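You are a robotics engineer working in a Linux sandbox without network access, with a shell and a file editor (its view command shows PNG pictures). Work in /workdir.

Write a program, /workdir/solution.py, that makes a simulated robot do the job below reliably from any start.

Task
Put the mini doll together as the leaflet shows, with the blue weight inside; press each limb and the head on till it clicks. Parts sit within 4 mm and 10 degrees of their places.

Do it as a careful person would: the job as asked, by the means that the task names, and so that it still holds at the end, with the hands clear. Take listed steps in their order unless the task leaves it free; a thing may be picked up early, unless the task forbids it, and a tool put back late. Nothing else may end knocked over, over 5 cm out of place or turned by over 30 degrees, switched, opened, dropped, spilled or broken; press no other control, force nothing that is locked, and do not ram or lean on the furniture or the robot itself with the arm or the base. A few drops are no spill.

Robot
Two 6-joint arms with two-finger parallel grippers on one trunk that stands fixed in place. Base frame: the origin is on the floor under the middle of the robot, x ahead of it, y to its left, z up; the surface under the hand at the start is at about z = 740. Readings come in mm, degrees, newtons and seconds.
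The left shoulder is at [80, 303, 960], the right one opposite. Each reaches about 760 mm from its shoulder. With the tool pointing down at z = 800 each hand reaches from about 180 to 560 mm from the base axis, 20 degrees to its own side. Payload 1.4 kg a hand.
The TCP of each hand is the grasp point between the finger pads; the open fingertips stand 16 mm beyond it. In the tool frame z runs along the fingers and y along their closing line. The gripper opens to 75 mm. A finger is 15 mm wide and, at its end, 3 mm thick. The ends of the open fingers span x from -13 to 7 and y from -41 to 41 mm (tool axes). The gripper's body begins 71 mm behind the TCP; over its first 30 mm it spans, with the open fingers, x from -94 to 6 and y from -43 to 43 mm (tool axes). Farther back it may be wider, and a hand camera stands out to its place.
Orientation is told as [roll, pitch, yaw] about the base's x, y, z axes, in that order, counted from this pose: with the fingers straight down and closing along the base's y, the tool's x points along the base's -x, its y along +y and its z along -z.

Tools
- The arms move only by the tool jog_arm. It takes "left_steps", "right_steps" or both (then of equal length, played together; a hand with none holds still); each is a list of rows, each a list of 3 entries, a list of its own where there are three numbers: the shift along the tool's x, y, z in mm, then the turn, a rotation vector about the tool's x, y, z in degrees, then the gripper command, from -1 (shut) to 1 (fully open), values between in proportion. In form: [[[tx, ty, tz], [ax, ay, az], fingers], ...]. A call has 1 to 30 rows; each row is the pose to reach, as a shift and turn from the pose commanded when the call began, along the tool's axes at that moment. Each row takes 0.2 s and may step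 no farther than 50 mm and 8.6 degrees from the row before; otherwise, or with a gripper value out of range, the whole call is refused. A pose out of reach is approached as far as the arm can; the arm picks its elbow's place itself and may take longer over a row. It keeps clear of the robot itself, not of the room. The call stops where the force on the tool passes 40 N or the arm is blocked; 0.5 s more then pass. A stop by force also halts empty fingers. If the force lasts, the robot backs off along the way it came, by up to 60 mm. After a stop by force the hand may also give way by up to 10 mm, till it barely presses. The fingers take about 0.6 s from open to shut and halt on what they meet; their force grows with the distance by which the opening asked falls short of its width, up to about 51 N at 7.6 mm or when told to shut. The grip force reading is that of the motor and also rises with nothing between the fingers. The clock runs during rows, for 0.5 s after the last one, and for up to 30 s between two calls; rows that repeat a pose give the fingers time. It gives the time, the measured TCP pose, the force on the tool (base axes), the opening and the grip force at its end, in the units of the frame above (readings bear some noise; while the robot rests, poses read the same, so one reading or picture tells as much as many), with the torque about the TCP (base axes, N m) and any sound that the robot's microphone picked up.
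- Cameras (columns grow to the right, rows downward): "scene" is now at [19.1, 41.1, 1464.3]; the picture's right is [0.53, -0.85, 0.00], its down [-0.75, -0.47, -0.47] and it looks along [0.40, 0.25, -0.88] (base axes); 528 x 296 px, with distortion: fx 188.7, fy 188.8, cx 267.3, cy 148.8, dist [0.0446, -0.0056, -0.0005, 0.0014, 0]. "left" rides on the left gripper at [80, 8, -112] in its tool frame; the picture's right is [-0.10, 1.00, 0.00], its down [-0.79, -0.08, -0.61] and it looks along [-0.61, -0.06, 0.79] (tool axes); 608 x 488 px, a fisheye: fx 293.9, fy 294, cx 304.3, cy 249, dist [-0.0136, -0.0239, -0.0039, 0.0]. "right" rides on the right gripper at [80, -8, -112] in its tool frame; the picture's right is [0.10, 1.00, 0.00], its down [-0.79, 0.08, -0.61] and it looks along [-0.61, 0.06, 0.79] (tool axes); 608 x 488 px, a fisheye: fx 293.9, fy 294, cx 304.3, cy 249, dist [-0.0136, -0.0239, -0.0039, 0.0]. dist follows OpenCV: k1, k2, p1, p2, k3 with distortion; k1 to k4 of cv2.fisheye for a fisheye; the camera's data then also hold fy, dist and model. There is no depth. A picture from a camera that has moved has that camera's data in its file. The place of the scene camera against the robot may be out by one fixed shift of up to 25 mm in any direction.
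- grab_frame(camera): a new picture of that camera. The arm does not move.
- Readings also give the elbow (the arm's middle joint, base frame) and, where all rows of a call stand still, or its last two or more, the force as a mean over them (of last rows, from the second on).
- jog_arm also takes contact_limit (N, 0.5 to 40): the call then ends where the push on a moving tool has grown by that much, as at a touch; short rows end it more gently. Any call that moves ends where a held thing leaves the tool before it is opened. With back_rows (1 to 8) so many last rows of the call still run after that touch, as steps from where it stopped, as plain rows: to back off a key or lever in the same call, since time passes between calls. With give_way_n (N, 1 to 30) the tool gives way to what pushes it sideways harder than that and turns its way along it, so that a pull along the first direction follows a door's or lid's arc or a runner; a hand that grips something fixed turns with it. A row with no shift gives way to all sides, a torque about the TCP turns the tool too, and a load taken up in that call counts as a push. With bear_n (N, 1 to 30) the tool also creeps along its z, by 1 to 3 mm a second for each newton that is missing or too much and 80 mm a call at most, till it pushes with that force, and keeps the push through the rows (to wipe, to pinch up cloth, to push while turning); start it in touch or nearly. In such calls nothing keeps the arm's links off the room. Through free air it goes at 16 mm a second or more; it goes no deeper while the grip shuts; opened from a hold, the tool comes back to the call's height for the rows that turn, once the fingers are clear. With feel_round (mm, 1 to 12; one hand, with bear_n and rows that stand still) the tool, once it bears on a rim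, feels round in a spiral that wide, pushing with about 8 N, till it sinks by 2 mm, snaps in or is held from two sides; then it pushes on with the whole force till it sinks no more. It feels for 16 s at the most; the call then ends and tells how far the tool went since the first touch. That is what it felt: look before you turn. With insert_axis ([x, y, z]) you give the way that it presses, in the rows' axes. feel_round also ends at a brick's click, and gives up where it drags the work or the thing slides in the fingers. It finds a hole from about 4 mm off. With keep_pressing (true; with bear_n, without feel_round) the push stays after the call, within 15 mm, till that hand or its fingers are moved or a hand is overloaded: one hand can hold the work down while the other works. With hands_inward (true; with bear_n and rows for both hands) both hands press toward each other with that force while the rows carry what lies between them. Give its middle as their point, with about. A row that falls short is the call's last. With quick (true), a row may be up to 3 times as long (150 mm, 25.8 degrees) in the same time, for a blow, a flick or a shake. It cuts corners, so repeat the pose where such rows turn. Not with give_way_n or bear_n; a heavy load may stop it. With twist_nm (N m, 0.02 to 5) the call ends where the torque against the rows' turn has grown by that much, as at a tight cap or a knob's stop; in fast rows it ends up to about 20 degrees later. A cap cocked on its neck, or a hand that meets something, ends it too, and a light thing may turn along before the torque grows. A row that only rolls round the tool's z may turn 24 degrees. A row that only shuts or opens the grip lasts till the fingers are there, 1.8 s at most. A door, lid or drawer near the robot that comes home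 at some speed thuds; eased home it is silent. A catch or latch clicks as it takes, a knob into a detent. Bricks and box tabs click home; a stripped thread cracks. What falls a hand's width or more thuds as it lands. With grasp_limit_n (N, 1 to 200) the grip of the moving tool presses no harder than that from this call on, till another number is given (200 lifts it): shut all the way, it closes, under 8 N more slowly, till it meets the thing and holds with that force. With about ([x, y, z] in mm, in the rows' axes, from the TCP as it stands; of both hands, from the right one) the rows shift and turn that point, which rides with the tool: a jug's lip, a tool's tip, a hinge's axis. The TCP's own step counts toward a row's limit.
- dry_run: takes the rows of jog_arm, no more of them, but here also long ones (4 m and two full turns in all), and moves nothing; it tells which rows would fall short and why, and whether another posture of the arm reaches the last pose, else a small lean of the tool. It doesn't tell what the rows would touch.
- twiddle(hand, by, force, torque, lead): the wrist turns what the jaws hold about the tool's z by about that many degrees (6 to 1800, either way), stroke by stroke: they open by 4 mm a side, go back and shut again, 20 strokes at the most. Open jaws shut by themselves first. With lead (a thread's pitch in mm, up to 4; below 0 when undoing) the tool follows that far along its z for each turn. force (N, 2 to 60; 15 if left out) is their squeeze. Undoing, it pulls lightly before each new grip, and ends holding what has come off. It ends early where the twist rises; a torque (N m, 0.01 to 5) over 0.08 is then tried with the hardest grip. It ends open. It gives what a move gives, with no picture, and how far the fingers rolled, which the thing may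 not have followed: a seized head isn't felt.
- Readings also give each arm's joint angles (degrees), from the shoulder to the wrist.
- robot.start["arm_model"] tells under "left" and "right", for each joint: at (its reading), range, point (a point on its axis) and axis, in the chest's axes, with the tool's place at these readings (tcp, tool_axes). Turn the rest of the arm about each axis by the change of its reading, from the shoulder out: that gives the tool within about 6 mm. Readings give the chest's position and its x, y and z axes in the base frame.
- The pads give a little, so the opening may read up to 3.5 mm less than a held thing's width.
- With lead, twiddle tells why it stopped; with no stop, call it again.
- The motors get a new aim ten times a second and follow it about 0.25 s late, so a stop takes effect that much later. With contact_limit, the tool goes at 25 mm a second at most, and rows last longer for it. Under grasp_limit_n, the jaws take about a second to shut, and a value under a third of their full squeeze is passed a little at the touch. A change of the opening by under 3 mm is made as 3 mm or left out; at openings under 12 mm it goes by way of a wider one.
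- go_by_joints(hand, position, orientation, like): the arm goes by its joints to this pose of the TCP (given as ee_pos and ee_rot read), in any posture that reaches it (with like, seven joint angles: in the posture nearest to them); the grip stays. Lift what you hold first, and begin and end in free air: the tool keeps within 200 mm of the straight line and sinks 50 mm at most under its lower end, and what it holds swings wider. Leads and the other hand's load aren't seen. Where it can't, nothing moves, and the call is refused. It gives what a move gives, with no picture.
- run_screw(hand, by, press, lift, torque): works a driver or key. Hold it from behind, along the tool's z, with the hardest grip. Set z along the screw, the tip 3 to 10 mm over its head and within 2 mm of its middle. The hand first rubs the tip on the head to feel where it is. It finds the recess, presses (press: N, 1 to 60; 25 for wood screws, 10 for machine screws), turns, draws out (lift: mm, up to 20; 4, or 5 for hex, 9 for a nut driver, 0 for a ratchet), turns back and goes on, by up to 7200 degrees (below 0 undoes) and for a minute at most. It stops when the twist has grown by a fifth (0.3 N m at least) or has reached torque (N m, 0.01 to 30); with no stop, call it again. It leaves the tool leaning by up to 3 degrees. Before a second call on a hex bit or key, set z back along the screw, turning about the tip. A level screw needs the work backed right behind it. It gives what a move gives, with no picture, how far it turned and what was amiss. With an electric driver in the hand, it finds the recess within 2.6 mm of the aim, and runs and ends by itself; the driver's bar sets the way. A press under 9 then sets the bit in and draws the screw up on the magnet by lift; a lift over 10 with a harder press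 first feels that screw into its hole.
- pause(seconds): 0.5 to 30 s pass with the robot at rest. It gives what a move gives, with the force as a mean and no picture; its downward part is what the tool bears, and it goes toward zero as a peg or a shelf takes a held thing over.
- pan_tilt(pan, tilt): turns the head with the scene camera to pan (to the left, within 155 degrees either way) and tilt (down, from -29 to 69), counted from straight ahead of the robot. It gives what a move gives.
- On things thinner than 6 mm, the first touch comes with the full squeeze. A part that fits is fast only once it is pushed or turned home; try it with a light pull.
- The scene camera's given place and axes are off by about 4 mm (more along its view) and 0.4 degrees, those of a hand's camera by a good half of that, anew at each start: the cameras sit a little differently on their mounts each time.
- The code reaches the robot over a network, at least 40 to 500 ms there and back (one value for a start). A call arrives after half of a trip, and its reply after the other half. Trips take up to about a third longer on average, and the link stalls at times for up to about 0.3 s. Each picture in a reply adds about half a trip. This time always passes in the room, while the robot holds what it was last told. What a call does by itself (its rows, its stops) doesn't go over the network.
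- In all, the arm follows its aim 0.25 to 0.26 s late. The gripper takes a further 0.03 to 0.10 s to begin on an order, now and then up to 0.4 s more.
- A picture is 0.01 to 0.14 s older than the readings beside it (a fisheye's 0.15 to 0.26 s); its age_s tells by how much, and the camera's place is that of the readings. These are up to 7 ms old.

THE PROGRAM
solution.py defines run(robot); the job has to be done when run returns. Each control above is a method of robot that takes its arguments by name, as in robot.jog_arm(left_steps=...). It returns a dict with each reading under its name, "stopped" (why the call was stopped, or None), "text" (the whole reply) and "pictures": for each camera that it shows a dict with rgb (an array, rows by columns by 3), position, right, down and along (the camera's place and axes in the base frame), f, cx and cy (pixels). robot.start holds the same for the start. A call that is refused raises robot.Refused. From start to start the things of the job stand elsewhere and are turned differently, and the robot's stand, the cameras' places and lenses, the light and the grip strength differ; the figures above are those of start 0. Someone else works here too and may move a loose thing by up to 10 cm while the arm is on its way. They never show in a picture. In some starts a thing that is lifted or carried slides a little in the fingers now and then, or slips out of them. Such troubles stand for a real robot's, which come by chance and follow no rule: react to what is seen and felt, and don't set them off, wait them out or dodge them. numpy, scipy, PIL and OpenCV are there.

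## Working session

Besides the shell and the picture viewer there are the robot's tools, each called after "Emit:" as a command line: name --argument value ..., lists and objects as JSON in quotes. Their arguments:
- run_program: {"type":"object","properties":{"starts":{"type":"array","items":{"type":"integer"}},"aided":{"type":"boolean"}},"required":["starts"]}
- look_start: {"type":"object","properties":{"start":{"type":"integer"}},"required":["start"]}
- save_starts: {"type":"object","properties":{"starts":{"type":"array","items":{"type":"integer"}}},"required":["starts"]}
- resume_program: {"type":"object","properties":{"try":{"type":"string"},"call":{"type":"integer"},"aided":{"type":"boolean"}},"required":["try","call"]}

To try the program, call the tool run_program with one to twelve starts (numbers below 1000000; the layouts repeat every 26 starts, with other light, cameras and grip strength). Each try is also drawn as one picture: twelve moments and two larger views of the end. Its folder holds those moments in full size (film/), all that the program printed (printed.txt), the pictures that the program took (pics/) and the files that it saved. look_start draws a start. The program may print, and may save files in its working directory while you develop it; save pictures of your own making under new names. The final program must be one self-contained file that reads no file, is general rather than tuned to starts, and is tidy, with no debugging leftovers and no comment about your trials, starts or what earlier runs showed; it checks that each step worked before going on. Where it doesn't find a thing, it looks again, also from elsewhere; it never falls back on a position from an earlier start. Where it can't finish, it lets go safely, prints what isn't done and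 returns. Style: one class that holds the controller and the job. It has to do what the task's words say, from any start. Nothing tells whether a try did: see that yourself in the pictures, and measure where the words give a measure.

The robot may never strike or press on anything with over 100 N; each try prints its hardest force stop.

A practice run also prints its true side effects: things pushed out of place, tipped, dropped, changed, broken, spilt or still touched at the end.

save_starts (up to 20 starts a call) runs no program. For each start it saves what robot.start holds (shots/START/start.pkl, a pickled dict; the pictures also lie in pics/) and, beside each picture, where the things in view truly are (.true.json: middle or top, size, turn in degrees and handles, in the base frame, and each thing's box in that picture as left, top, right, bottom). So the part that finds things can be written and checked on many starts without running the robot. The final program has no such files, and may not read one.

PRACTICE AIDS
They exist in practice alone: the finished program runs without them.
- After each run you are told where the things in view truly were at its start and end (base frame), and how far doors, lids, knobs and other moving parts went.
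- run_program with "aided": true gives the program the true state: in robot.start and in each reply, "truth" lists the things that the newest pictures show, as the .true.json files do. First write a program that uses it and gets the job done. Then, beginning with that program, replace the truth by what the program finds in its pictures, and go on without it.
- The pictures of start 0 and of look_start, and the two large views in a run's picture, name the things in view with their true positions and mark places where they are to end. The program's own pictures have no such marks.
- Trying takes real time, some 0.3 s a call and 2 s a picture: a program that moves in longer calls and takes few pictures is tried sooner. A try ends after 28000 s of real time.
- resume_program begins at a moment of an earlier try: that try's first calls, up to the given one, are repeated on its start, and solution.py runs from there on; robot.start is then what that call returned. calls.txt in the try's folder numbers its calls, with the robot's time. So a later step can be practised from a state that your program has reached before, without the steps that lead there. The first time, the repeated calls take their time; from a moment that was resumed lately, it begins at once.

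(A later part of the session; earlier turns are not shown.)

```bash
cd /workdir; cat src/c_*.py src/d_*.py
```

```text
# -------------------------------------------------------------------- vision

FOCAL = 294.0      # misfits are counted in pixels of a hand camera
GRID = 56          # a patch is compared with a part on so many cells squared
GRIPPER = np.s_[395:470, 270:340]     # where a hand camera sees its own gripper's body
CELLS = np.stack(np.divmod(np.arange(GRID * GRID), GRID), 1)


def soft(x):
    return 1 / (1 + np.exp(-np.clip(x, -30, 30)))


def table_colour(rgb):
    """Median colour of the green table top, or None where too little of it shows.

    Whatever the camera's cast, it is the least red of the large things, and greener than the gripper's grey body.
    """
    small, grey = cv2.blur(rgb, (5, 5))[::3, ::3].astype(float), rgb[GRIPPER].mean((0, 1))
    small = small[(small[..., 1] > 50) & (small[..., 2] * grey[1] < small[..., 1] * grey[2])]
    hues = small / small[:, 1:2]
    green = hues[:, 0] < 0.93 * grey[0] / grey[1]
    if green.sum() < 500:
        return None
    green &= hues[:, 0] < 1.09 * np.sort(hues[:, 0])[499]
    return np.median(hues[green], 0) * np.median(small[green, 1])


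def camera_pose(picture):
    z = unit(picture["along"])
    x = unit(np.cross(picture["down"], z))
    pose = shift(picture["position"])
    pose[:3, :3] = np.c_[x, np.cross(z, x), z]
    return pose


def make_view(picture, table):
    """Lens data and, for each colour of the parts, how much each pixel looks like it."""
    view = Record(focal=np.array([picture["f"], picture["fy"]]), centre=np.array([picture["cx"], picture["cy"]]),
                  lens=[*picture["dist"][3::-1], 1], rgb=picture["rgb"])
    image = (picture["rgb"] * (np.array([0.84, 1, 0.84]) * table[1] / table)).astype(np.float32)
    r, g, b = cv2.split(image)
    view.tone = cv2.merge([0.12 * (r + g + b), r - g, 0.5 * (g - b)])
    r, g, b = cv2.split(cv2.GaussianBlur(image, (0, 0), 0.7))
    red, blue = np.log((r + 4) / (g + 4)), np.log((b + 4) / (g + 4))
    burnt = cv2.GaussianBlur(picture["rgb"], (0, 0), 1) > 248     # such channels are truly brighter than they read
    blue[burnt[..., 1]] = -0.03
    red = np.where(burnt[..., 0], np.maximum(red, 0.02 + np.maximum(blue, 0)), red)
    light = (r + g + b) / np.float32(2.68 * table[1])
    skin = np.maximum(soft((red - 0.27) / 0.04) * soft((-blue - 0.14) / 0.05),
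                      soft((red - 0.4 * blue - 0.19) / 0.04) * soft((1 - light) / 0.1) * soft((-blue - 0.05) / 0.05))
    grey = soft((0.2 - red) / 0.04) * soft((red + 0.095) / 0.02) * soft((blue + 0.28) / 0.05)
    view.like = {
        SKIN: skin, HAIR: skin,
        WHITE: grey * soft((light - 0.45) / 0.08) * soft((0.12 - blue) / 0.04),
        BLUE: soft((blue - 0.5 * red - 0.07) / 0.025) * soft((blue + 0.03) / 0.025),
        TEAL: soft((0.6 * blue - red - 0.2) / 0.03) * soft((0.08 - blue) / 0.03),
        HOLE: np.clip(0.3 - 0.9 * np.log(light + 0.02), 0, 3) * soft((red - 0.1) / 0.05)}
    view.green = (soft((-red - 0.06) / 0.025) * soft((-blue - 0.04) / 0.03) * soft((red + 0.36) / 0.03)
                  * soft((light - 0.13) / 0.03))
    view.ground = np.maximum(view.green, soft((red - 0.05) / 0.015) * soft((blue - 0.01) / 0.02))
    shade = np.log(image[..., 0] + 10)
    view.rough = np.minimum(np.abs(shade - cv2.medianBlur(shade, 3)), 0.08)
    view.dark = grey * soft((0.62 - light) / 0.06)
    view.black = grey * soft((0.42 - light) / 0.05)
    return view


def project(view, p):
    """Pixels of points in the camera frame."""
    r = norm(p[..., :2])[..., None] + 1e-9
    t = np.arctan2(r, p[..., 2:])
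    return view.centre + view.focal * p[..., :2] / r * np.where(t < 1.45, t * np.polyval(view.lens, t * t), 9)


def rays_of(view, uv):
    """Unit rays in the camera frame through these pixels."""
    xy = (uv - view.centre) / view.focal
    t = r = norm(xy)[..., None] + 1e-9
    for _ in range(6):
        t = r / np.polyval(view.lens, t * t)
    return np.concatenate([xy / r * np.sin(t), np.cos(t)], -1)


def in_picture(view, uv, border=1):
    inside = ((uv > border) & (uv < np.array(view.green.shape[::-1]) - 1 - border)).all(-1)
    return inside & (norm(uv - view.centre) < 301 - border)


def sample(image, uv):
    if uv.ndim == 2:
        return sample(image, uv[:, None])[:, 0]
    uv = uv.astype(np.float32)
    return cv2.remap(image, uv[..., 0], uv[..., 1], cv2.INTER_LINEAR)


def cast_on_model(model, pose, rays):
    """Distance and colour of what the camera's rays first hit of a part."""
    eye, rays = inverse(pose)[:3, 3], rays @ pose[:3, :3]
    distance, colour = np.full(len(rays), np.inf), np.zeros(len(rays), np.uint8)
    middle = rays @ (model.middle - eye)
    near = np.flatnonzero(norm(model.middle - eye) ** 2 - middle ** 2 < model.radius ** 2)
    if len(near):
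        t = middle[near, None] + np.arange(-model.radius, model.radius, 1.2)
        index = ((eye - model.corner + t[..., None] * rays[near, None]) / VOXEL).astype(int)
        index = np.clip(index, 0, np.array(model.voxels.shape) - 1)
        hits = model.voxels[index[..., 0], index[..., 1], index[..., 2]] * (t > 0)
        first = np.arange(len(near)), (hits > 0).argmax(1)
        colour[near] = hits[first]
        distance[near] = np.where(hits[first] > 0, t[first], np.inf)
    return distance, colour


def cast_on_hulls(hulls, rays):
    """Distance at which the camera's rays first enter one of these convex bodies."""
    distance = np.full(len(rays), np.inf)
    for planes in hulls:
        slope = rays @ planes[:, :3].T + 1e-12
        t = -planes[:, 3] / slope
        enter, leave = np.where(slope < 0, t, -np.inf).max(1), np.where(slope > 0, t, np.inf).min(1)
        distance = np.where((enter < leave) & (enter > 0), np.minimum(distance, enter), distance)
    return distance


def doubled(point, outward, length, colour):
    """Which outline points have another edge just outside them, closer than the voxels can tell."""
    sight, depth = unit(point), norm(point)[:, None]
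    out, along = (depth * way @ sight.T for way in (outward, np.cross(outward, sight)))
    return ((out > 0.15) & (out < 1.6) & (np.abs(along) < 0.6 * length) & (outward @ outward.T > 0.8)
            & (colour[:, None] == colour)).any(1)


def outline(view, model, pose, around):
    """The points of a part's outline and markings that should show at this pose."""
    sight = model.point - inverse(pose)[:3, 3]
    facing1, facing2 = (sight * model.normal1).sum(1), (sight * model.normal2).sum(1)
    marking = (model.colour1 != model.colour2) & (facing1 < 0) & (facing2 < 0)
    k = np.flatnonzero(((facing1 * facing2 < 0) | marking) & (model.length > 0.15))
    facing1, facing2, marking, sight = facing1[k], facing2[k], marking[k], unit(sight[k])
    colour1, colour2, across = model.colour1[k], model.colour2[k], model.across[k]

    tangent = unit(np.cross(across, model.normal1[k] + model.normal2[k]))
    sideways = np.cross(tangent, sight)
    sideways *= np.sign((sideways * across).sum(1) * np.where((colour1 == WHITE) | (colour2 == HOLE), -1, 1))[:, None]
    outward = np.abs(facing2)[:, None] * model.normal1[k] + np.abs(facing1)[:, None] * model.normal2[k]
    outward = unit(np.where(marking[:, None], sideways, outward))
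    hole = (colour1 == HOLE) | (colour2 == HOLE)
    colour = np.where(marking, np.where(hole, HOLE, SKIN), np.where(facing1 < 0, colour1, colour2))
    length = model.length[k] * np.abs((tangent * np.cross(outward, sight)).sum(1))

    point, outward = apply(pose, model.point[k]), outward @ pose[:3, :3].T
    depth, rays = norm(point), unit(point + 1.3 * outward)
    distance, behind = np.full(len(k), np.inf), np.zeros(len(k), int)
    for other, place in [(model, pose)] + around.parts + [(m, pose @ p) for m, p in around.riders]:
        d, c = cast_on_model(other, place, rays)
        behind, distance = np.where(d < distance, c, behind), np.minimum(distance, d)
    alike = (behind == colour) | (np.isin(behind, (SKIN, HAIR, HOLE)) & np.isin(colour, (SKIN, HAIR)))
    swap = (colour == WHITE) & (behind == SKIN)
    colour, behind = np.where(swap, SKIN, colour), np.where(swap, WHITE, behind)
    outward[swap] *= -1
    frontal = -np.maximum(facing1, facing2) / depth > 0.25
    shows = np.where(marking, (distance > depth - 5) & ((behind == WHITE) | hole) & frontal,
                     (distance > depth - 1.5) & ~alike)
    shows &= (cast_on_hulls(around.hulls, rays) > depth) & in_picture(view, project(view, point), 6)
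    shows[shows] = ~doubled(point[shows], outward[shows], length[shows], colour[shows])
    shows &= colour != DULL
    by_hand = cast_on_hulls([planes - [0, 0, 0, 5] for planes in around.hulls], rays[shows]) < depth[shows] + 8
    return Record(local=model.point[k][shows], point=point[shows], outward=outward[shows], colour=colour[shows],
                  behind=behind[shows], length=np.minimum(length * FOCAL / depth, 4)[shows], by_hand=by_hand)


def find_edges(view, line, reach):
    """Seeks the edge within so many pixels of each outline point; notes its plane and how sure it is."""
    sight = unit(line.point)
    steps = np.arange(-reach - 5, reach + 5.01, 0.5)
    uv = project(view, sight[:, None] + steps[:, None] * line.outward[:, None] / FOCAL)
    like = np.zeros(uv.shape[:2], np.float32)
    for colour in np.unique(line.colour):
        like[line.colour == colour] = sample(view.like[colour], uv[line.colour == colour])
    tone, inside = sample(view.tone, uv), in_picture(view, uv)
    rows, j = np.arange(len(sight)), np.arange(8, len(steps) - 8)

    def mean(values, first, last):
        return sum(values[:, j + t] for t in range(first, last + 1)) / (last - first + 1)

    change = mean(tone, -4, -2) - mean(tone, 2, 4)
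    within = mean(like, -6, -3)
    score = np.maximum(np.clip(within - mean(like, 3, 6), 0, 1) * norm(change) / (norm(change) + 10),
                       np.clip(within, 0, 1) * 0.5 * soft((norm(change) - 9) / 2)) * inside[:, j - 8] * inside[:, j + 8]
    best = (score * np.exp(-0.5 * (steps[j] / (reach + 1)) ** 2)).argmax(1)
    slope = np.einsum("ijk,ik->ij", tone[:, :-2] - tone[:, 2:], unit(change[rows, best]))
    window = j[best, None] + np.arange(-3, 4)
    window = window[rows, slope[rows[:, None], window - 1].argmax(1), None] + np.arange(-3, 4)
    slope = slope[rows[:, None], window - 1]
    slope = np.clip(slope - 0.4 * slope.max(1, keepdims=True), 0, None) + 1e-9
    line.offset = (slope * steps[window]).sum(1) / slope.sum(1)
    line.plane = line.outward - line.offset[:, None] / FOCAL * sight
    finger = np.where((line.behind == WHITE)[:, None], sample(view.black, uv), sample(view.dark, uv))
    line.clear = 1 - line.by_hand * mean(finger, 3, 8)[rows, best]
    line.sure = np.clip((score[rows, best] * line.clear - 0.15) / 0.3, 0, 1)


def fit_part(view, model, expected, spread, around, start=None, reaches=(8, 5, 3, 2, 2)):
    """Pose in the camera frame at which a part's outline lies on the picture's edges.

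    Twists are taken about the part's middle. Besides the pose, the result holds what
    the picture alone says there (information, gradient) and the share that matches.
    """
    pose = expected if start is None else start
    prior = np.linalg.inv(spread)
    anchor = apply(expected, model.middle)
    for reach in reaches:
        line = outline(view, model, pose, around)
        if len(line.point) < 8:
            return Record(pose=pose, match=0.0, shown=0.0, matched=0.0, oddness=0.0)
        find_edges(view, line, reach)
        scale = max(0.4, reach / 4)
        for power in (1, 1.5, 1.5, None):
            point, middle = apply(pose, line.local), apply(pose, model.middle)
            slope = FOCAL / norm(point)[:, None] * line.plane
            misfit = (slope * point).sum(1)
            slope = np.c_[slope, np.cross(point - middle, slope) * RAD]
            weight = line.sure * line.length / (1 + (misfit / scale) ** 2) ** (power or 1.5)
            weight /= 6 * scale ** 2 * (1 + (150 / norm(point)) ** 2)
            information, gradient = slope.T @ (slope * weight[:, None]), slope.T @ (weight * misfit)
            away = twist_about(anchor, pose @ inverse(expected))
            if power:
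                pose = about(middle, -np.linalg.solve(information + prior, gradient + prior @ away)) @ pose
    shown = (line.length * np.maximum(line.clear, 0.3)).sum()
    matched = (line.sure * line.length * np.exp(-misfit ** 2 / (2 + (120 / norm(point)) ** 2))).sum()
    return Record(pose=pose, information=information, gradient=gradient, shown=shown, matched=matched,
                  match=matched / (shown + 1e-9), oddness=away @ prior @ away)


def patches(view, colour, taken):
    """The free patches of a colour that the table mostly surrounds, each sampled on a grid about its centre."""
    labels = ndimage.label((view.like[colour] > 0.5) & ~taken)[0]
    whites = ndimage.label(ndimage.binary_opening((view.like[WHITE] > 0.5) & ~taken, np.ones((3, 3))))[0]
    for k in np.flatnonzero(np.bincount(labels.ravel())[1:] > (200 if colour == SKIN else 50)) + 1:
        own = labels == k
        away, size = cv2.distanceTransform((~own).astype(np.uint8), cv2.DIST_L2, 3), np.sqrt(own.sum())
        if view.ground[(away > 2) & (away < 6)].mean() < 0.4:
            continue
        white = np.isin(whites, np.setdiff1d(whites[away < 0.3 * size], whites[away > 0.8 * size]))
        own |= np.isin(labels, np.setdiff1d(labels[ndimage.binary_dilation(white, iterations=2)],
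                                            labels[away > 0.8 * size]))
        own = ndimage.binary_fill_holes(own | white) & ~white
        if own.sum() < 40:
            continue
        patch = Record(cell=size / 16, centre=np.argwhere(own).mean(0)[::-1])
        uv = patch.centre + patch.cell * (CELLS + 0.5 - GRID / 2)
        own, white, patch.rough = (sample(cv2.GaussianBlur(x.astype(np.float32), (0, 0), 0.5 * patch.cell), uv)
                                   for x in (own, white, view.rough))
        cover = np.minimum(3, 1 / (own + white + 1e-6))
        patch.own, patch.white, patch.inner = own * cover, white * cover, own > 0.98
        yield patch


def likeness(view, model, poses, patch):
    """How well the part at these poses looks like the patch, and how far in pixels it is off centre."""
    points = apply(poses, model.cloud)
    index = np.clip((project(view, points) - patch.centre) / patch.cell + GRID / 2, 0, GRID - 1).astype(int)
    facing = (points * (model.cloud_normal @ np.swapaxes(poses[:, :3, :3], 1, 2))).sum(2) < 0
    index = (index[..., 0] * GRID + index[..., 1]) * facing
    order, rows = np.argsort(-norm(points), 1), np.arange(len(poses))[:, None]
    drawn = np.zeros((len(poses), GRID * GRID), np.uint8)
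    drawn[rows, index[rows, order]] = model.cloud_colour[order]
    drawn[:, 0] = 0
    white = drawn == WHITE
    own = (drawn > 0) & ~white
    both = (drawn > 0) @ (patch.own + patch.white) + own @ patch.own + white @ patch.white
    score = both / ((drawn > 0).sum(1) + patch.own.sum() + patch.white.sum())
    if patch.inner.sum() > 20:
        rough, hair = patch.rough[patch.inner], drawn[:, patch.inner] == HAIR
        score += 0.04 * unit(hair - hair.mean(1, keepdims=True)) @ unit(rough - rough.mean())
    return score, patch.cell * (patch.own @ CELLS / patch.own.sum() - own @ CELLS / (own.sum(1)[:, None] + 1e-9))


def guess_poses(view, camera, model, ways, patch):
    """Poses in the camera frame at which a part that lies on the table in these ways covers the patch."""
    middles, uv = apply(ways, model.middle), np.tile(patch.centre, (len(ways), 1))
    for _ in range(2):
        rays = rays_of(view, uv) @ camera[:3, :3].T
        reach = (TABLE + middles[:, 2:] - camera[2, 3]) / np.minimum(rays[:, 2:], -0.1)
        poses = inverse(camera) @ shift(camera[:3, 3] + reach * rays - middles) @ ways
        score, miss = map(np.concatenate, zip(*(likeness(view, model, some, patch)
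                                                for some in np.array_split(poses, len(poses) // 40 + 1))))
        uv = uv + miss
    return poses, score


def identify(view, camera, model, ways, patch, around, tries):
    """The best fit of a part to the patch, if it lies in one of these ways."""
    poses, scores = guess_poses(view, camera, model, ways, patch)
    unusual = 0.02 * (ways[:, 2, :3] @ model.up < 0.9)
    best = Record(merit=0.0)
    for _ in range(tries):
        k = (scores - unusual).argmax()
        if scores[k] < 0.72:
            break
        middle, up, axis = apply(poses[k], model.middle), camera[2, :3], poses[k, :3, model.long]
        spread = np.diag([3.0] * 3 + [4.0] * 3) ** 2
        spread[:3, :3] += 0.06 ** 2 * np.outer(middle, middle)
        spread[3:, 3:] += 10 ** 2 * (np.outer(up, up) + np.outer(axis, axis) * (unusual[k] > 0))
        fit = fit_part(view, model, poses[k], spread, around, reaches=(6, 4, 3, 2))
        if tries > 1 and fit.match > 0.3:
            fit = fit_part(view, model, poses[k], spread, around, fit.pose, (5, 3, 2))
        fit.likeness = likeness(view, model, fit.pose[None], patch)[0][0]
        fit.merit = fit.likeness + 0.4 * (fit.match - 1) - 0.004 * fit.oddness - unusual[k]
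        best = fit if fit.merit > best.merit else best
        scores[(poses[:, :3, :3] * poses[k, :3, :3]).sum((1, 2)) > 2.7] = 0
    return best


# ------------------------------------------------------ room, grasps and jobs

MAP_CORNER, MAP_CELL = np.array([-100.0, -900.0]), 10.0
MAP = np.dstack([np.moveaxis(np.indices((120, 180)), 0, 2) * MAP_CELL + MAP_CORNER, np.full((120, 180), TABLE)])
TALL = TABLE + 275      # whatever stands on the table and is no part is taken to reach so high


def map_room(shots, balls):
    """From pictures with their cameras' poses: distances to the edge of the bare table and to tall things."""
    votes = np.zeros((2,) + MAP.shape[:2])
    for camera, view in shots:
        points, things = apply(inverse(camera), MAP), moved_balls(inverse(camera), balls)
        uv = project(view, points)
        hidden = (norm(things[:, :3]) ** 2 - (unit(points) @ things[:, :3].T) ** 2 < (things[:, 3] + 10) ** 2).any(-1)
        hidden |= (box_gap(camera[:3, 3] + (MAP - camera[:3, 3]) * (1 - 110 / (camera[2, 3] - TABLE)), STAND) < 20)
        weight = in_picture(view, uv, 4) * ~hidden * (1 - sample(view.dark, uv)) * (400 / norm(points)) ** 3
        votes += weight * (np.array([sample(view.ground, uv), sample(view.green, uv)]) - 0.5)
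    under = (norm(MAP[..., None, :2] - balls[:, :2]) < balls[:, 3] + 25).any(-1)
    flat, bare = (ndimage.binary_closing((v > 0.02) | under, iterations=2) for v in votes)
    flat = ndimage.binary_opening(flat, iterations=2)
    top = np.zeros(flat.shape, np.uint8)
    if flat.any():
        cv2.fillConvexPoly(top, cv2.convexHull(np.argwhere(flat)[:, ::-1].astype(np.int32)), 1)
    tall = ndimage.binary_opening((top > 0) & ~flat & (votes[0] < 0), iterations=4)
    tall = ndimage.binary_dilation(tall, iterations=8, mask=~flat)
    tall[-1, -1] = True
    return Record(edge=ndimage.distance_transform_edt(bare) * MAP_CELL - 5, flat=flat,
                  tall=ndimage.distance_transform_edt(~tall) * MAP_CELL - 5)


def on_map(field, points):
    index = np.moveaxis((points[..., :2] - MAP_CORNER) / MAP_CELL, -1, 0)
    return ndimage.map_coordinates(field, index.reshape(2, -1), order=1, mode="nearest").reshape(index.shape[1:])


def box_gap(points, box):
    return norm(np.maximum(np.maximum(box[0] - points, points - box[1]), 0))


def distance_to_arms(points):
    """Level distance to the nearer of the arms' first axes."""
    return np.hypot(points[..., 0] - 60, np.abs(points[..., 1]) - 300)


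def stand_gap(balls):
    """Least gap of each set of balls, those of the arm apart, to the plate and the mounts that carry the arms."""
    centres, radii = balls[..., :3], balls[..., 3]
    plate = box_gap(np.maximum(centres, STAND[0] * UP - 1000 * (1 - UP)), STAND)
    mounts = distance_to_arms(centres) - 64
    gaps = np.minimum(plate, np.where(centres[..., 2] < 1000, mounts, np.inf)) - radii
    return np.where(radii < 40, gaps, np.inf).min(-1)


def ball_gaps(balls, others, from_above=False):
    """Least gap between each set of balls and each of the others; from above, also on the way down."""
    if balls.ndim > 2 and len(balls) > 1 and balls.size * len(others) > 2e6:
        return np.concatenate([ball_gaps(half, others, from_above) for half in np.array_split(balls, 2)])
    balls, others = balls.astype(np.float32), others.astype(np.float32)
    x, y, z = (balls[..., k, None] - others[:, k] for k in range(3))
    z = np.maximum(z, 0) if from_above else z
    return (np.sqrt(x * x + y * y + z * z) - balls[..., 3:]).min(-2) - others[:, 3]


def arm_gaps(balls, others, from_above=False):
    """Least gap between the balls of two hands with their arms, which the robot keeps farther apart."""
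    balls, others = (b + (0, 0, 0, 20) * (b[..., 3:] > 40) for b in (balls, others))
    return ball_gaps(balls, others, from_above).min(-1)


TILTS = np.r_[-32:41:8, 44:65:4, 72]
# For each kind: the opening, the point of the tool that takes it, how near the fingertips may come to
# the table, and lines through it that can be pinched (point, direction, whether it can be pressed on so).
HOLDS = {
    "torso": (OPEN, (-2, 0, 0), 3, [((0, 0, z), (0, 0, 1), True) for z in (44, 52, 60)]),
    "head": (OPEN, (0, 0, 6), 3, [((1, 0, 38), (0, 0, 1), True)]),
    "weight": (48, (1, 0, 9), 3, [((0, 0, 73), (0, 0, 1), True), ((0, 0, 42), (0, 0, 1), False)]),
    "soother": (32, (2, 0, 10), 6, [((0, 0, 11), (0, 0, 1), True)]),
    "leg": (50, (1, 0, 9), 3, [((44, 0, -2.4), (1, 0, 0), True), ((51, 0, -3.2), (1, 0, 0), True),
                               ((18, 0, 0), (1, 0, 0), False), ((63, 0, -4.5), (1, 0, 0), False)]),
    **{name + " arm": (42, (1, 0, 9), 3, [((x, 0, 0), (1, 0, 0), True) for x in (12, 15)] + [
        ((x, -y * s, 0.8), (0.2, -0.98 * s, 0), False) for x, y in ((33, 20), (36, 36))]) for name, s in SIDE.items()}}
SETTLES = {"torso": 15, "head": 15, "weight": 6, "soother": 45, "leg": 18, "left arm": 84, "right arm": 84}
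HAPHAZARD = 7


def grasps_of(kind, model, lying):
    """Tool poses, in its own frame, that take a part which lies so on the table; their costs; which are firm.

    For the sake of reach there are also makeshift grasps, askew or with the very tips.
    """
    opening, pinch, floor, lines = HOLDS[kind]
    if kind in ROUND and not lies_as_usual(kind, lying):
        floor, lines = 2, [((0, 0, 41 if kind == "weight" else 13.5), (0, 0, 1), kind == "soother")]
    tools, cost, firm = [], [], []
    for point, direction, is_firm in lines:
        direction = lying[:3, :3] @ direction
        if abs(direction[2]) < 0.7 and kind != "head":
            headings, skews = azimuth(direction) + np.array([0, 180]), (0, -15, 15)
        elif kind in ROUND + ("head",):
            headings, skews = azimuth(lying[:3, 0]) + np.arange(0, 360, 15), (0,)
        else:
            headings, skews = azimuth(lying[:3, 1 if kind == "torso" else 2]) + np.array([0, 180]), (0, -12, 12, 90)
        for skew in skews:
            for tips in (0, 3.5):
                makeshift = (abs(skew) > 12) + (tips > 0)
                tilts = np.repeat(TILTS[TILTS > (30 if tips else -90)], len(headings))
                tools.append(tool_pose(apply(lying, point) + 0.5 * tips * UP, tilts, np.resize(headings + skew, len(tilts)))
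                             @ shift(-np.array(pinch) - tips * UP))
                cost.append(0.3 * ((tilts - 24) / 40) ** 2 + 0.4 * makeshift + 0.15 * (not is_firm))
                firm.append(np.full(len(tilts), is_firm and not makeshift))
    tools, balls = np.concatenate(tools), hand_balls(opening)
    heights = apply(tools, balls[:, :3])[..., 2] - balls[:, 3] - TABLE
    lift = np.maximum(floor - heights[:, :FINGERS].min(1), 0)
    tools = inverse(lying) @ raised(tools, lift)
    free = (heights[:, FINGERS:].min(1) + lift > 4.5) & (ball_gaps(moved_balls(tools, balls), model.balls).min(1) > 1.5)
    if kind == "torso":
        free &= ball_gaps(moved_balls(tools, hand_balls(52)), model.balls[-4:]).min(1) > 0
    return Record(tools=tools[free], cost=np.concatenate(cost)[free], firm=np.concatenate(firm)[free])


def landings_of(kind, hull, grasps, rest):
    """For each grasp: the best tool pose for laying the part in this way, in the part's frame, and its cost.

    Where the hand can't hold it so, the part is tipped and settles by itself; from a cost of HAPHAZARD on it may not.
    """
    balls = hand_balls(HOLDS[kind][0])
    ways = np.concatenate([np.broadcast_to(rest, (1,) + grasps.shape),
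                           tool_pose((0, 0, 0), np.arange(-56, 73, 4), 0)[:, None] @ inverse(grasps)])
    turned = ways @ inverse(rest)
    yaw = np.arctan2(turned[..., 1, 0] - turned[..., 0, 1], turned[..., 0, 0] + turned[..., 1, 1]) / RAD
    ways = turn(2, -yaw) @ ways
    ways[..., :2, 3] = (apply(rest, hull.mean(0)) - ways[..., :3, :3] @ hull.mean(0))[..., :2]
    ways[..., 2, 3] = [-(up @ hull[::3].T).min(-1) for up in ways[..., 2, :3]]
    ways[0] = rest
    tipped = np.arccos(np.clip(turned[..., 2, 2], -1, 1)) / RAD
    settles = SETTLES[kind] if lies_as_usual(kind, rest) else 5
    cost = np.where(tipped < settles, 0.3 * (tipped > 0.1) + tipped / 25, HAPHAZARD + tipped / 90)
    tools = ways @ grasps
    heights = tools[..., 2, :3] @ balls[:, :3].T + tools[..., 2, 3:] - balls[:, 3]
    cost[(heights[..., :FINGERS].min(-1) < 1) | (heights[..., FINGERS:].min(-1) < 4)] = np.inf
    cost[(tools[..., 2, 2] > -0.25) | (tilt_of(tools) < -57)] = np.inf
    cost += 2 * np.clip(np.abs(tools[..., 2, 1]) - 0.2, 0, 1) + np.clip(-36 - tilt_of(tools), 0, 20) / 20
    return inverse(rest) @ tools[cost.argmin(0), np.arange(len(grasps))], cost.min(0)


def tilt_of(tools):
    """How far the fingers lean from straight down; above 0 where the camera is underneath."""
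    return np.arctan2(-tools[..., 2, 0], -tools[..., 2, 2]) / RAD


NECK = 95.3
RUN_UP = 24
MOUTH = shift(35.6, 0, 17.6) @ turn(1, 90)
ON_NECK = shift(0, 0, 87.4)


def lane_of(job, tools):
    """Tool poses at the seat and at the start of the way in, as far as that isn't just above."""
    return shift(np.outer(np.unique([0, max(job.entry + RUN_UP - 70 * job.out[2], 0)]), job.out))[:, None] @ tools


def list_jobs(models):
    """The leaflet's steps. Seats are in the torso's frame, and out is the way by which a part leaves its seat.

    A part enters so far before its seat, with so much play; sweep covers it on its way in. Samples are typical poses
    of the hand that brings it, and tilts the least and the best for that hand. Holds are the poses of the hand that
    steadies the doll meanwhile.
    """
    def fan(points, tilts, headings):
        return tool_pose(np.array(points)[:, None, None], np.array(tilts)[:, None], headings).reshape(-1, 4, 4)

    def from_above(kind, rank, seats, entry, z):
        return Record(kind=kind, rank=rank, seats=seats, out=UP, entry=entry, play=0.8, tilts=(-20, 16),
                      samples=fan([(0, 0, z)], (8, 32), np.arange(0, 360, 60)), holds=None)

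    def limb(kind, rank, seat, side, point, tilts):
        holds = fan([(0, 0, z) for z in (44, 52, 60)], (56, 62), side * np.array([79, 85, 90, 96])) @ shift(2, 0, -5)
        return Record(kind=kind, rank=rank, seats=seat[None], out=seat[:3, 0], entry=7.1, play=0.8, tilts=tilts,
                      samples=seat @ fan([point], (44, 48), 180), holds=holds, sample_holds=holds[[17, 18, 22]])

    behind_head = np.vstack([fan([(-38, 0, 120), (-35, 0, 137)], (32, 44, 56), s * np.array([90, 105, 120, 135]))
                             @ shift(-2, 39.5 * s, -7) for s in (1, -1)])
    jobs = [from_above("weight", 0, raised(SPINS, 24), NECK - 24, 125),
            *[limb("leg", 1, HIP[s], s, (53, 0, 5.5), (42, 56)) for s in (1, -1)],
            *[limb(name + " arm", 2, SHOULDER[s], s, (20, 0, 7), (42, 50)) for name, s in SIDE.items()],
            from_above("head", 3, ON_NECK[None], 7.9, 135),
            Record(kind="soother", rank=4, seats=ON_NECK @ MOUTH @ SPINS, out=np.array([1.0, 0, 0]), entry=4, play=1.6,
                   tilts=(-90, 60), samples=fan([(52, 0, 114)], [66], np.array([160, 180, 200])),
                   holds=behind_head, sample_holds=behind_head[[9, 10, 33, 34]])]
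    for job in jobs:
        way_in = shift(np.outer([0, job.entry + RUN_UP], job.out)) @ job.seats[0]
        job.sweep = moved_balls(way_in, models[job.kind].balls).reshape(-1, 4)
    return jobs
```

```bash
cd /workdir; sed -n 1,300p src/k_*.py
```

```text
# ------------------------------------------------------------------- the job

KINDS = ("torso", "head", "weight", "leg", "leg", "left arm", "right arm", "soother")
STATES = 36 + 6 * len(KINDS)
SLACK = np.array([1.3] * 3 + [0.35] * 3)       # what joint offsets leave unexplained of a hand's pose
PLAY = np.array([0.3] * 3 + [0.9] * 3)         # of the joints, as their load changes
HOVER, LOW_HOVER = 85, 50   # heights from which a hand comes down on its work; the second at the end of its reach
RELEASE = 11                # the weight is let go so far above its seat
FIRM = 200                  # no limit to the grip
MOVE_COST = {"leg": 2.5, "head": 2.0, "torso": 1.5}     # against 1 for moving any other part
SURVEY = [(210, 510, 10, 55), (340, 300, 8, 0), (340, 90, 14, -25), (450, 60, 28, -20), (460, 300, 20, 0)]
SCATTER = np.array([0.08, 0.15, 0.25, 0.25, 0.12, 0.1])    # of a joint's rest after a small move
JOINT_SETS = [np.flatnonzero(k >> np.arange(6) & 1) for k in range(1, 64)]


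class Setback(Exception):
    """A step did not go as planned and has to be planned anew."""


class DollMaker:
    """Keeps one Kalman estimate of the arms' errors and the parts' poses, and works by it."""

    def __init__(self, robot):
        self.robot = robot
        self.models = build_models()
        self.covariance = np.zeros((STATES, STATES))
        self.parts = [Record(kind=kind, model=self.models[kind], slot=slice(36 + 6 * i, 42 + 6 * i), pose=None,
                             parent=None, fit=None, last_seen=None, told_from=np.inf, firm=True, awry=False,
                             moves=0, index=i) for i, kind in enumerate(KINDS)]
        self.torso, self.head, self.weight = self.parts[:3]
        self.soother = self.parts[-1]
        self.hands = [Record(name=name, slot=slice(18 * i, 18 * i + 18), q=None, offsets=np.zeros(6),
                             slack=np.eye(4), asked=OPEN, bias=np.zeros(6), band=DEAD_BAND.copy(),
                             table=None, adrift=True, parked=False, wide=OPEN, way_out=None, failures=[], index=i)
                      for i, name in enumerate(SIDE)]
        self.jobs, self.done, self.shots, self.site, self.depth, self.clicked = list_jobs(self.models), [], [], None, 0, False
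        self.random, self.setbacks, self.shaken = np.random.default_rng(0), 0, False
        self.room = map_room([], np.zeros((0, 4)))
        self.note(robot.start)
        for hand in self.hands:
            hand.command = forward(hand.name, hand.q)
            hand.mount = inverse(hand.command) @ camera_pose(robot.start["pictures"][hand.name])
            self.covariance[hand.slot, hand.slot] = np.diag(
                np.r_[0.9, 0.5, 0.5, 4, 2.8, 2.8, SLACK, [1.6] * 3, [0.25] * 3] ** 2)

    def other(self, hand):
        return self.hands[1 - hand.index]

    def held(self, hand):
        return next((part for part in self.parts if part.parent is hand), None)

    # -------------------------------------------------------------- estimate

    def note(self, reply):
        """Takes in the readings of a reply; the farther an arm went, the less is known of its slack."""
        for hand in self.hands:
            if hand.name + "_ee_pos" not in reply:
                continue
            roll, pitch, yaw = reply[hand.name + "_ee_rot"]
            q = backward(hand.name, shift(reply[hand.name + "_ee_pos"])
                         @ turn(2, yaw) @ turn(1, pitch) @ turn(0, roll) @ DOWN)
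            if hand.q is not None:
                kept = np.exp(-norm(q - hand.q) / 120)
                k = np.arange(6, 12) + hand.slot.start
                hand.slack = pose_of(kept * twist_of(hand.slack))
                self.covariance[k] *= kept
                self.covariance[:, k] *= kept
                self.covariance[k, k] += (1 - kept ** 2) * SLACK ** 2
            hand.q = q
            hand.opening = reply[hand.name + "_grip_width"]
            hand.force = np.array(reply[hand.name + "_contact_force"])
        self.clicked |= "snap" in reply.get("text", "") or "click" in reply.get("text", "")
        return reply

    def locate(self, thing, camera=False):
        """Pose of a hand, its camera or a part, and how it moves with the estimate."""
        if thing is None:
            return np.eye(4), np.zeros((6, STATES))
        if thing in self.parts:
            pose, moves = self.where(thing), self.locate(thing.parent)[1]
            moves[:, thing.slot] += adjoint(pose)
            return pose, moves
        tool, moves = self.where(thing), np.zeros((6, STATES))
        pose = tool @ thing.mount if camera else tool
        moves[:, thing.slot] = np.hstack([self.axes(thing), adjoint(tool), adjoint(pose) * camera])
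        moves[:3, thing.slot.start + 3] += LEVER
        return pose, moves

    def true_joints(self, hand, q):
        """The angles that the joints truly have at these readings."""
        return q + hand.offsets + joint_drift(hand.name, q + hand.offsets, LEVER * hand.offsets[3])

    def axes(self, hand):
        """Twist about the base's origin of a degree of each reading, as columns."""
        joints = self.true_joints(hand, hand.q + 0.1 * np.eye(7, 6, -1))
        return joint_twists(hand.name, joints[0]) @ (joints[1:] - joints[0]).T / 0.1

    def tool_at(self, hand, q):
        return forward(hand.name, self.true_joints(hand, q)) @ hand.slack

    def joints_for(self, hand, tool):
        """The readings at which the tool truly has this pose; out of reach, the elbow's is 0."""
        shape, tool = tool.shape[:-2], tool.reshape(-1, 4, 4) @ inverse(hand.slack)
        q = backward(hand.name, shift(-LEVER * hand.offsets[3]) @ tool) - hand.offsets
        near = np.flatnonzero(joint_margin(q) > -20)
        wanted = backward(hand.name, tool[near])
        for share in (1, 0.7, 0.8, 0.8):
            miss = wanted - self.true_joints(hand, q[near])
            q[near] += share * miss
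        q[near[(norm(miss) > 1.5) | (wanted[:, 2] < 22)], 2] = 0
        return q.reshape(shape + (6,))

    def where(self, thing):
        if thing is None:
            return np.eye(4)
        if thing in self.hands:
            return self.tool_at(thing, thing.q)
        if thing.pose is None:
            raise Setback("the %s is lost" % thing.kind)
        return self.where(thing.parent) @ thing.pose

    def update(self, moves, information, gradient):
        """Kalman step for a measure that depends on the estimate by moves; gives the measure's change."""
        cross = self.covariance @ moves.T
        gain = cross @ np.linalg.inv(np.eye(len(moves)) + information @ moves @ cross)
        step = -gain @ gradient
        self.covariance -= gain @ information @ cross.T
        self.covariance = (self.covariance + self.covariance.T) / 2
        for hand in self.hands:
            offsets, slack, mount = step[hand.slot].reshape(3, 6)
            hand.offsets = hand.offsets + offsets
            hand.slack, hand.mount = hand.slack @ pose_of(slack), hand.mount @ pose_of(mount)
        for part in self.known():
            part.pose = part.pose @ pose_of(step[part.slot])
        return moves @ step

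    def root(self, part):
        """The part on which this one sits, if any, that sits on no other."""
        return self.root(part.parent) if part.parent in self.parts else part

    def family(self, part):
        """The part and all that sits on it."""
        return [part] + [rider for p in self.parts if p.parent is part for rider in self.family(p)]

    def within(self, part, base):
        return np.eye(4) if part is base else self.within(part.parent, base) @ part.pose

    def known(self):
        return [part for part in self.parts if self.root(part).pose is not None]

    def whole_model(self, part):
        """The part's model with the looks and the bulk of all that sits on it."""
        members = [(p.model, self.within(p, part)) for p in self.family(part) if p is part or p is not self.weight]
        whole = Record(**vars(part.model))
        whole.cloud = np.vstack([apply(pose, m.cloud) for m, pose in members])
        whole.cloud_normal = np.vstack([m.cloud_normal @ pose[:3, :3].T for m, pose in members])
        whole.cloud_colour = np.concatenate([m.cloud_colour for m, _ in members])
        whole.hull = np.vstack([apply(pose, m.hull) for m, pose in members])
        whole.balls = np.vstack([moved_balls(pose, m.balls) for m, pose in members])
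        return whole

    def forget(self, part):
        part.last_seen, part.parent, part.pose = self.where(part), None, None

    def loosen(self, part, mm, degrees):
        """The part may have moved by about so much (numbers, or triples in its own axes).

        Between the fingers it moves mostly along the pads and round their closing line.
        """
        lever, spread = adjoint(shift(part.model.middle)), np.r_[np.broadcast_to(mm, 3), np.broadcast_to(degrees, 3)]
        if part.parent in self.hands:
            lever, spread = adjoint(inverse(part.pose) @ shift(HOLDS[part.kind][1])), spread * (1, 0.5, 1, 0.5, 1, 0.5)
        self.covariance[part.slot, part.slot] += lever @ np.diag(spread ** 2.0) @ lever.T

    def assume(self, part, parent, pose, mm, degrees):
        """Starts the estimate of a part anew."""
        part.parent, part.pose = parent, pose
        self.covariance[part.slot] = self.covariance[:, part.slot] = 0
        self.loosen(part, mm, degrees)

    def hand_over(self, part, parent):
        """From now on the part rides with this hand or part, or with none."""
        (pose, moves), (base, base_moves) = self.locate(part), self.locate(parent)
        change = np.eye(STATES)
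        change[part.slot] = adjoint(inverse(pose)) @ (moves - base_moves)
        self.covariance = change @ self.covariance @ change.T
        part.parent, part.pose = parent, inverse(base) @ pose

    def put_on_table(self, part):
        """Tells the estimate that the part rests on the table: in its usual way, or else on its lowest point."""
        for _ in range(2):
            pose, moves = self.locate(part)
            foot = pose @ inverse(REST[part.kind])
            spread = np.array([0.4, *[3.0 if part.kind in LIMBS else 0.4] * 2])
            if not lies_as_usual(part.kind, pose):
                hull = apply(pose, self.whole_model(part).hull)
                foot, spread = shift(hull[hull[:, 2].argmin()]), np.array([1, np.inf, np.inf])
            misfit = np.array([foot[2, 3] - TABLE, -foot[1, 2] / RAD, foot[0, 2] / RAD])
            information = np.diag(1 / spread ** 2)
            self.update((adjoint(shift(-foot[:3, 3])) @ moves)[2:5], information, information @ misfit)

    def put_in_fingers(self, hand, part):
        """Tells the estimate that the shut fingers have drawn the part into their middle and along their pads."""
        _, pinch, _, lines = HOLDS[part.kind]
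        (tool, tool_moves), (pose, moves) = self.locate(hand), self.locate(part)
        point, direction, _ = min(lines, key=lambda line: norm(apply(pose, line[0]) - apply(tool, pinch)))
        point, direction, across = apply(pose, point), pose[:3, :3] @ direction, tool[:3, 1]
        point += direction * (direction @ (apply(tool, pinch) - point))
        self.loosen(part, 1 + 3 * np.abs(across @ pose[:3, :3]), 4)
        slope = np.array([[*across, 0, 0, 0], [0, 0, 0, *np.cross(direction, across)]])
        misfit = np.array([across @ (point - tool[:3, 3]), across @ direction / RAD])
        information = np.diag(1 / (np.array([0.5, 1]) + np.array([0.02, 0.06]) * hand.opening) ** 2)
        self.update(slope @ adjoint(shift(-point)) @ (moves - tool_moves), information, information @ misfit)

    # --------------------------------------------------------------- looking

    def snapshot(self, hand):
        picture = self.note(self.robot.grab_frame(camera=hand.name))["pictures"][hand.name]
        colour = table_colour(picture["rgb"])
        if colour is not None:
            hand.table = colour if hand.table is None else 0.6 * hand.table + 0.4 * colour
        view = make_view(picture, hand.table if hand.table is not None else np.array([100, 120, 100.0]))
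        view.hand, view.strays = hand, []
        return view

    def camera(self, hand):
        return self.where(hand) @ hand.mount

    def surroundings(self, view, part):
        """The other parts and the hands in the frame of this view's camera, and what rides with the part."""
        to_camera = inverse(self.camera(view.hand))
        family = self.family(part)
        return Record(parts=[(p.model, to_camera @ self.where(p)) for p in self.known() if p not in family],
                      riders=[(p.model, self.within(p, part)) for p in family[1:]],
                      hulls=[planes @ inverse(to_camera @ self.where(hand)) for hand in self.hands
                             for planes in hand_hulls(hand.opening)])

    def expectation(self, view, part):
        """Pose of the part in the camera frame; how its twist about its middle moves with the estimate, and spreads."""
        (camera, camera_moves), (pose, moves) = self.locate(view.hand, camera=True), self.locate(part)
        pose = inverse(camera) @ pose
        middle = apply(pose, part.model.middle)
        moves = adjoint(inverse(camera @ shift(middle))) @ (moves - camera_moves)
        spread = moves @ self.covariance @ moves.T + np.diag([0.3] * 3 + [0.5] * 3) ** 2
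        turning = np.trace(spread[3:, 3:]) * (0.6 * part.model.radius * RAD) ** 2
        return Record(pose=pose, middle=middle, moves=moves, spread=spread,
                      wobble=np.sqrt(np.trace(spread[:3, :3]) + turning))

    def match(self, view, part, expected, needed):
        """Best fit of the part around where it is expected; several starts where that is unsure."""
        reach = np.clip(1.5 * expected.wobble * FOCAL / norm(expected.middle), 5, 30)
        reaches = [r for r in (30, 20, 13, 8, 5, 3, 2, 2) if r <= reach]
        around = self.surroundings(view, part)
        random = np.random.default_rng(0)
        best = None
        for k in range(int(reach / 5 + needed * (2 + min(expected.wobble, 25)))):
            start = about(expected.middle, random.multivariate_normal(np.zeros(6), expected.spread) * (k > 0))
            fit = fit_part(view, part.model, expected.pose, expected.spread, around, start @ expected.pose,
                           reaches[-6:] if k % 2 else reaches)
            fit.merit = fit.match * min(1, fit.shown / 40) - 0.004 * fit.oddness
            if best is None or fit.merit > best.merit:
                best = fit
            if best.match > 0.85 - 0.01 * k and best.shown > 50 and best.oddness < 20:
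                break
        best.good = (best.match > max(0.55 - best.matched / 2000, 0.42) and best.oddness < 45
                     and best.matched > min(25, part.model.radius))
        return best

    def absorb(self, view, part, fit):
        """Updates the estimate with a fit, allowing for what is wrong in models and lenses."""
        expected = self.expectation(view, part)
        middle = apply(fit.pose, part.model.middle)
        doubt = np.diag([0.1] * 3 + [0.3] * 3) ** 2
        doubt[:3, :3] += 0.004 ** 2 * np.outer(middle, middle)
        damping = np.linalg.inv(np.eye(6) + fit.information @ doubt)
        information, away = damping @ fit.information, twist_about(middle, expected.pose @ inverse(fit.pose))
        away += self.update(expected.moves, information, damping @ fit.gradient + information @ away)
        part.pose = inverse(self.where(part.parent)) @ self.camera(view.hand) @ about(middle, away) @ fit.pose

    def bare(self, view, part, expected):
        """Whether the picture shows the table where the part should be."""
        points = apply(expected.pose, part.model.cloud[:200])
        uv = project(view, points)
        shows = in_picture(view, uv) & (cast_on_hulls(self.surroundings(view, part).hulls, unit(points)) > norm(points))
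        return expected.wobble < 8 and (shows * sample(view.ground, uv)).mean() > 0.6

    def track(self, view, wanted, wobble):
        """Refines the known parts in the picture, nearest first; forgets a loose one that has left its place."""
        eye = self.camera(view.hand)[:3, 3]
        for part in sorted(self.known(), key=lambda p: norm(self.where(p)[:3, 3] - eye) / p.model.radius):
            if part not in self.known():
                continue
            expected, needed = self.expectation(view, part), part in wanted
            shows = norm(expected.middle) < 520 and in_picture(view, project(view, expected.middle), 10)
            if part.fit is None and (needed or shows) and (part.parent or expected.wobble < wobble):
                part.fit = self.match(view, part, expected, needed)
                if part.fit.good:
                    self.absorb(view, part, part.fit)
```

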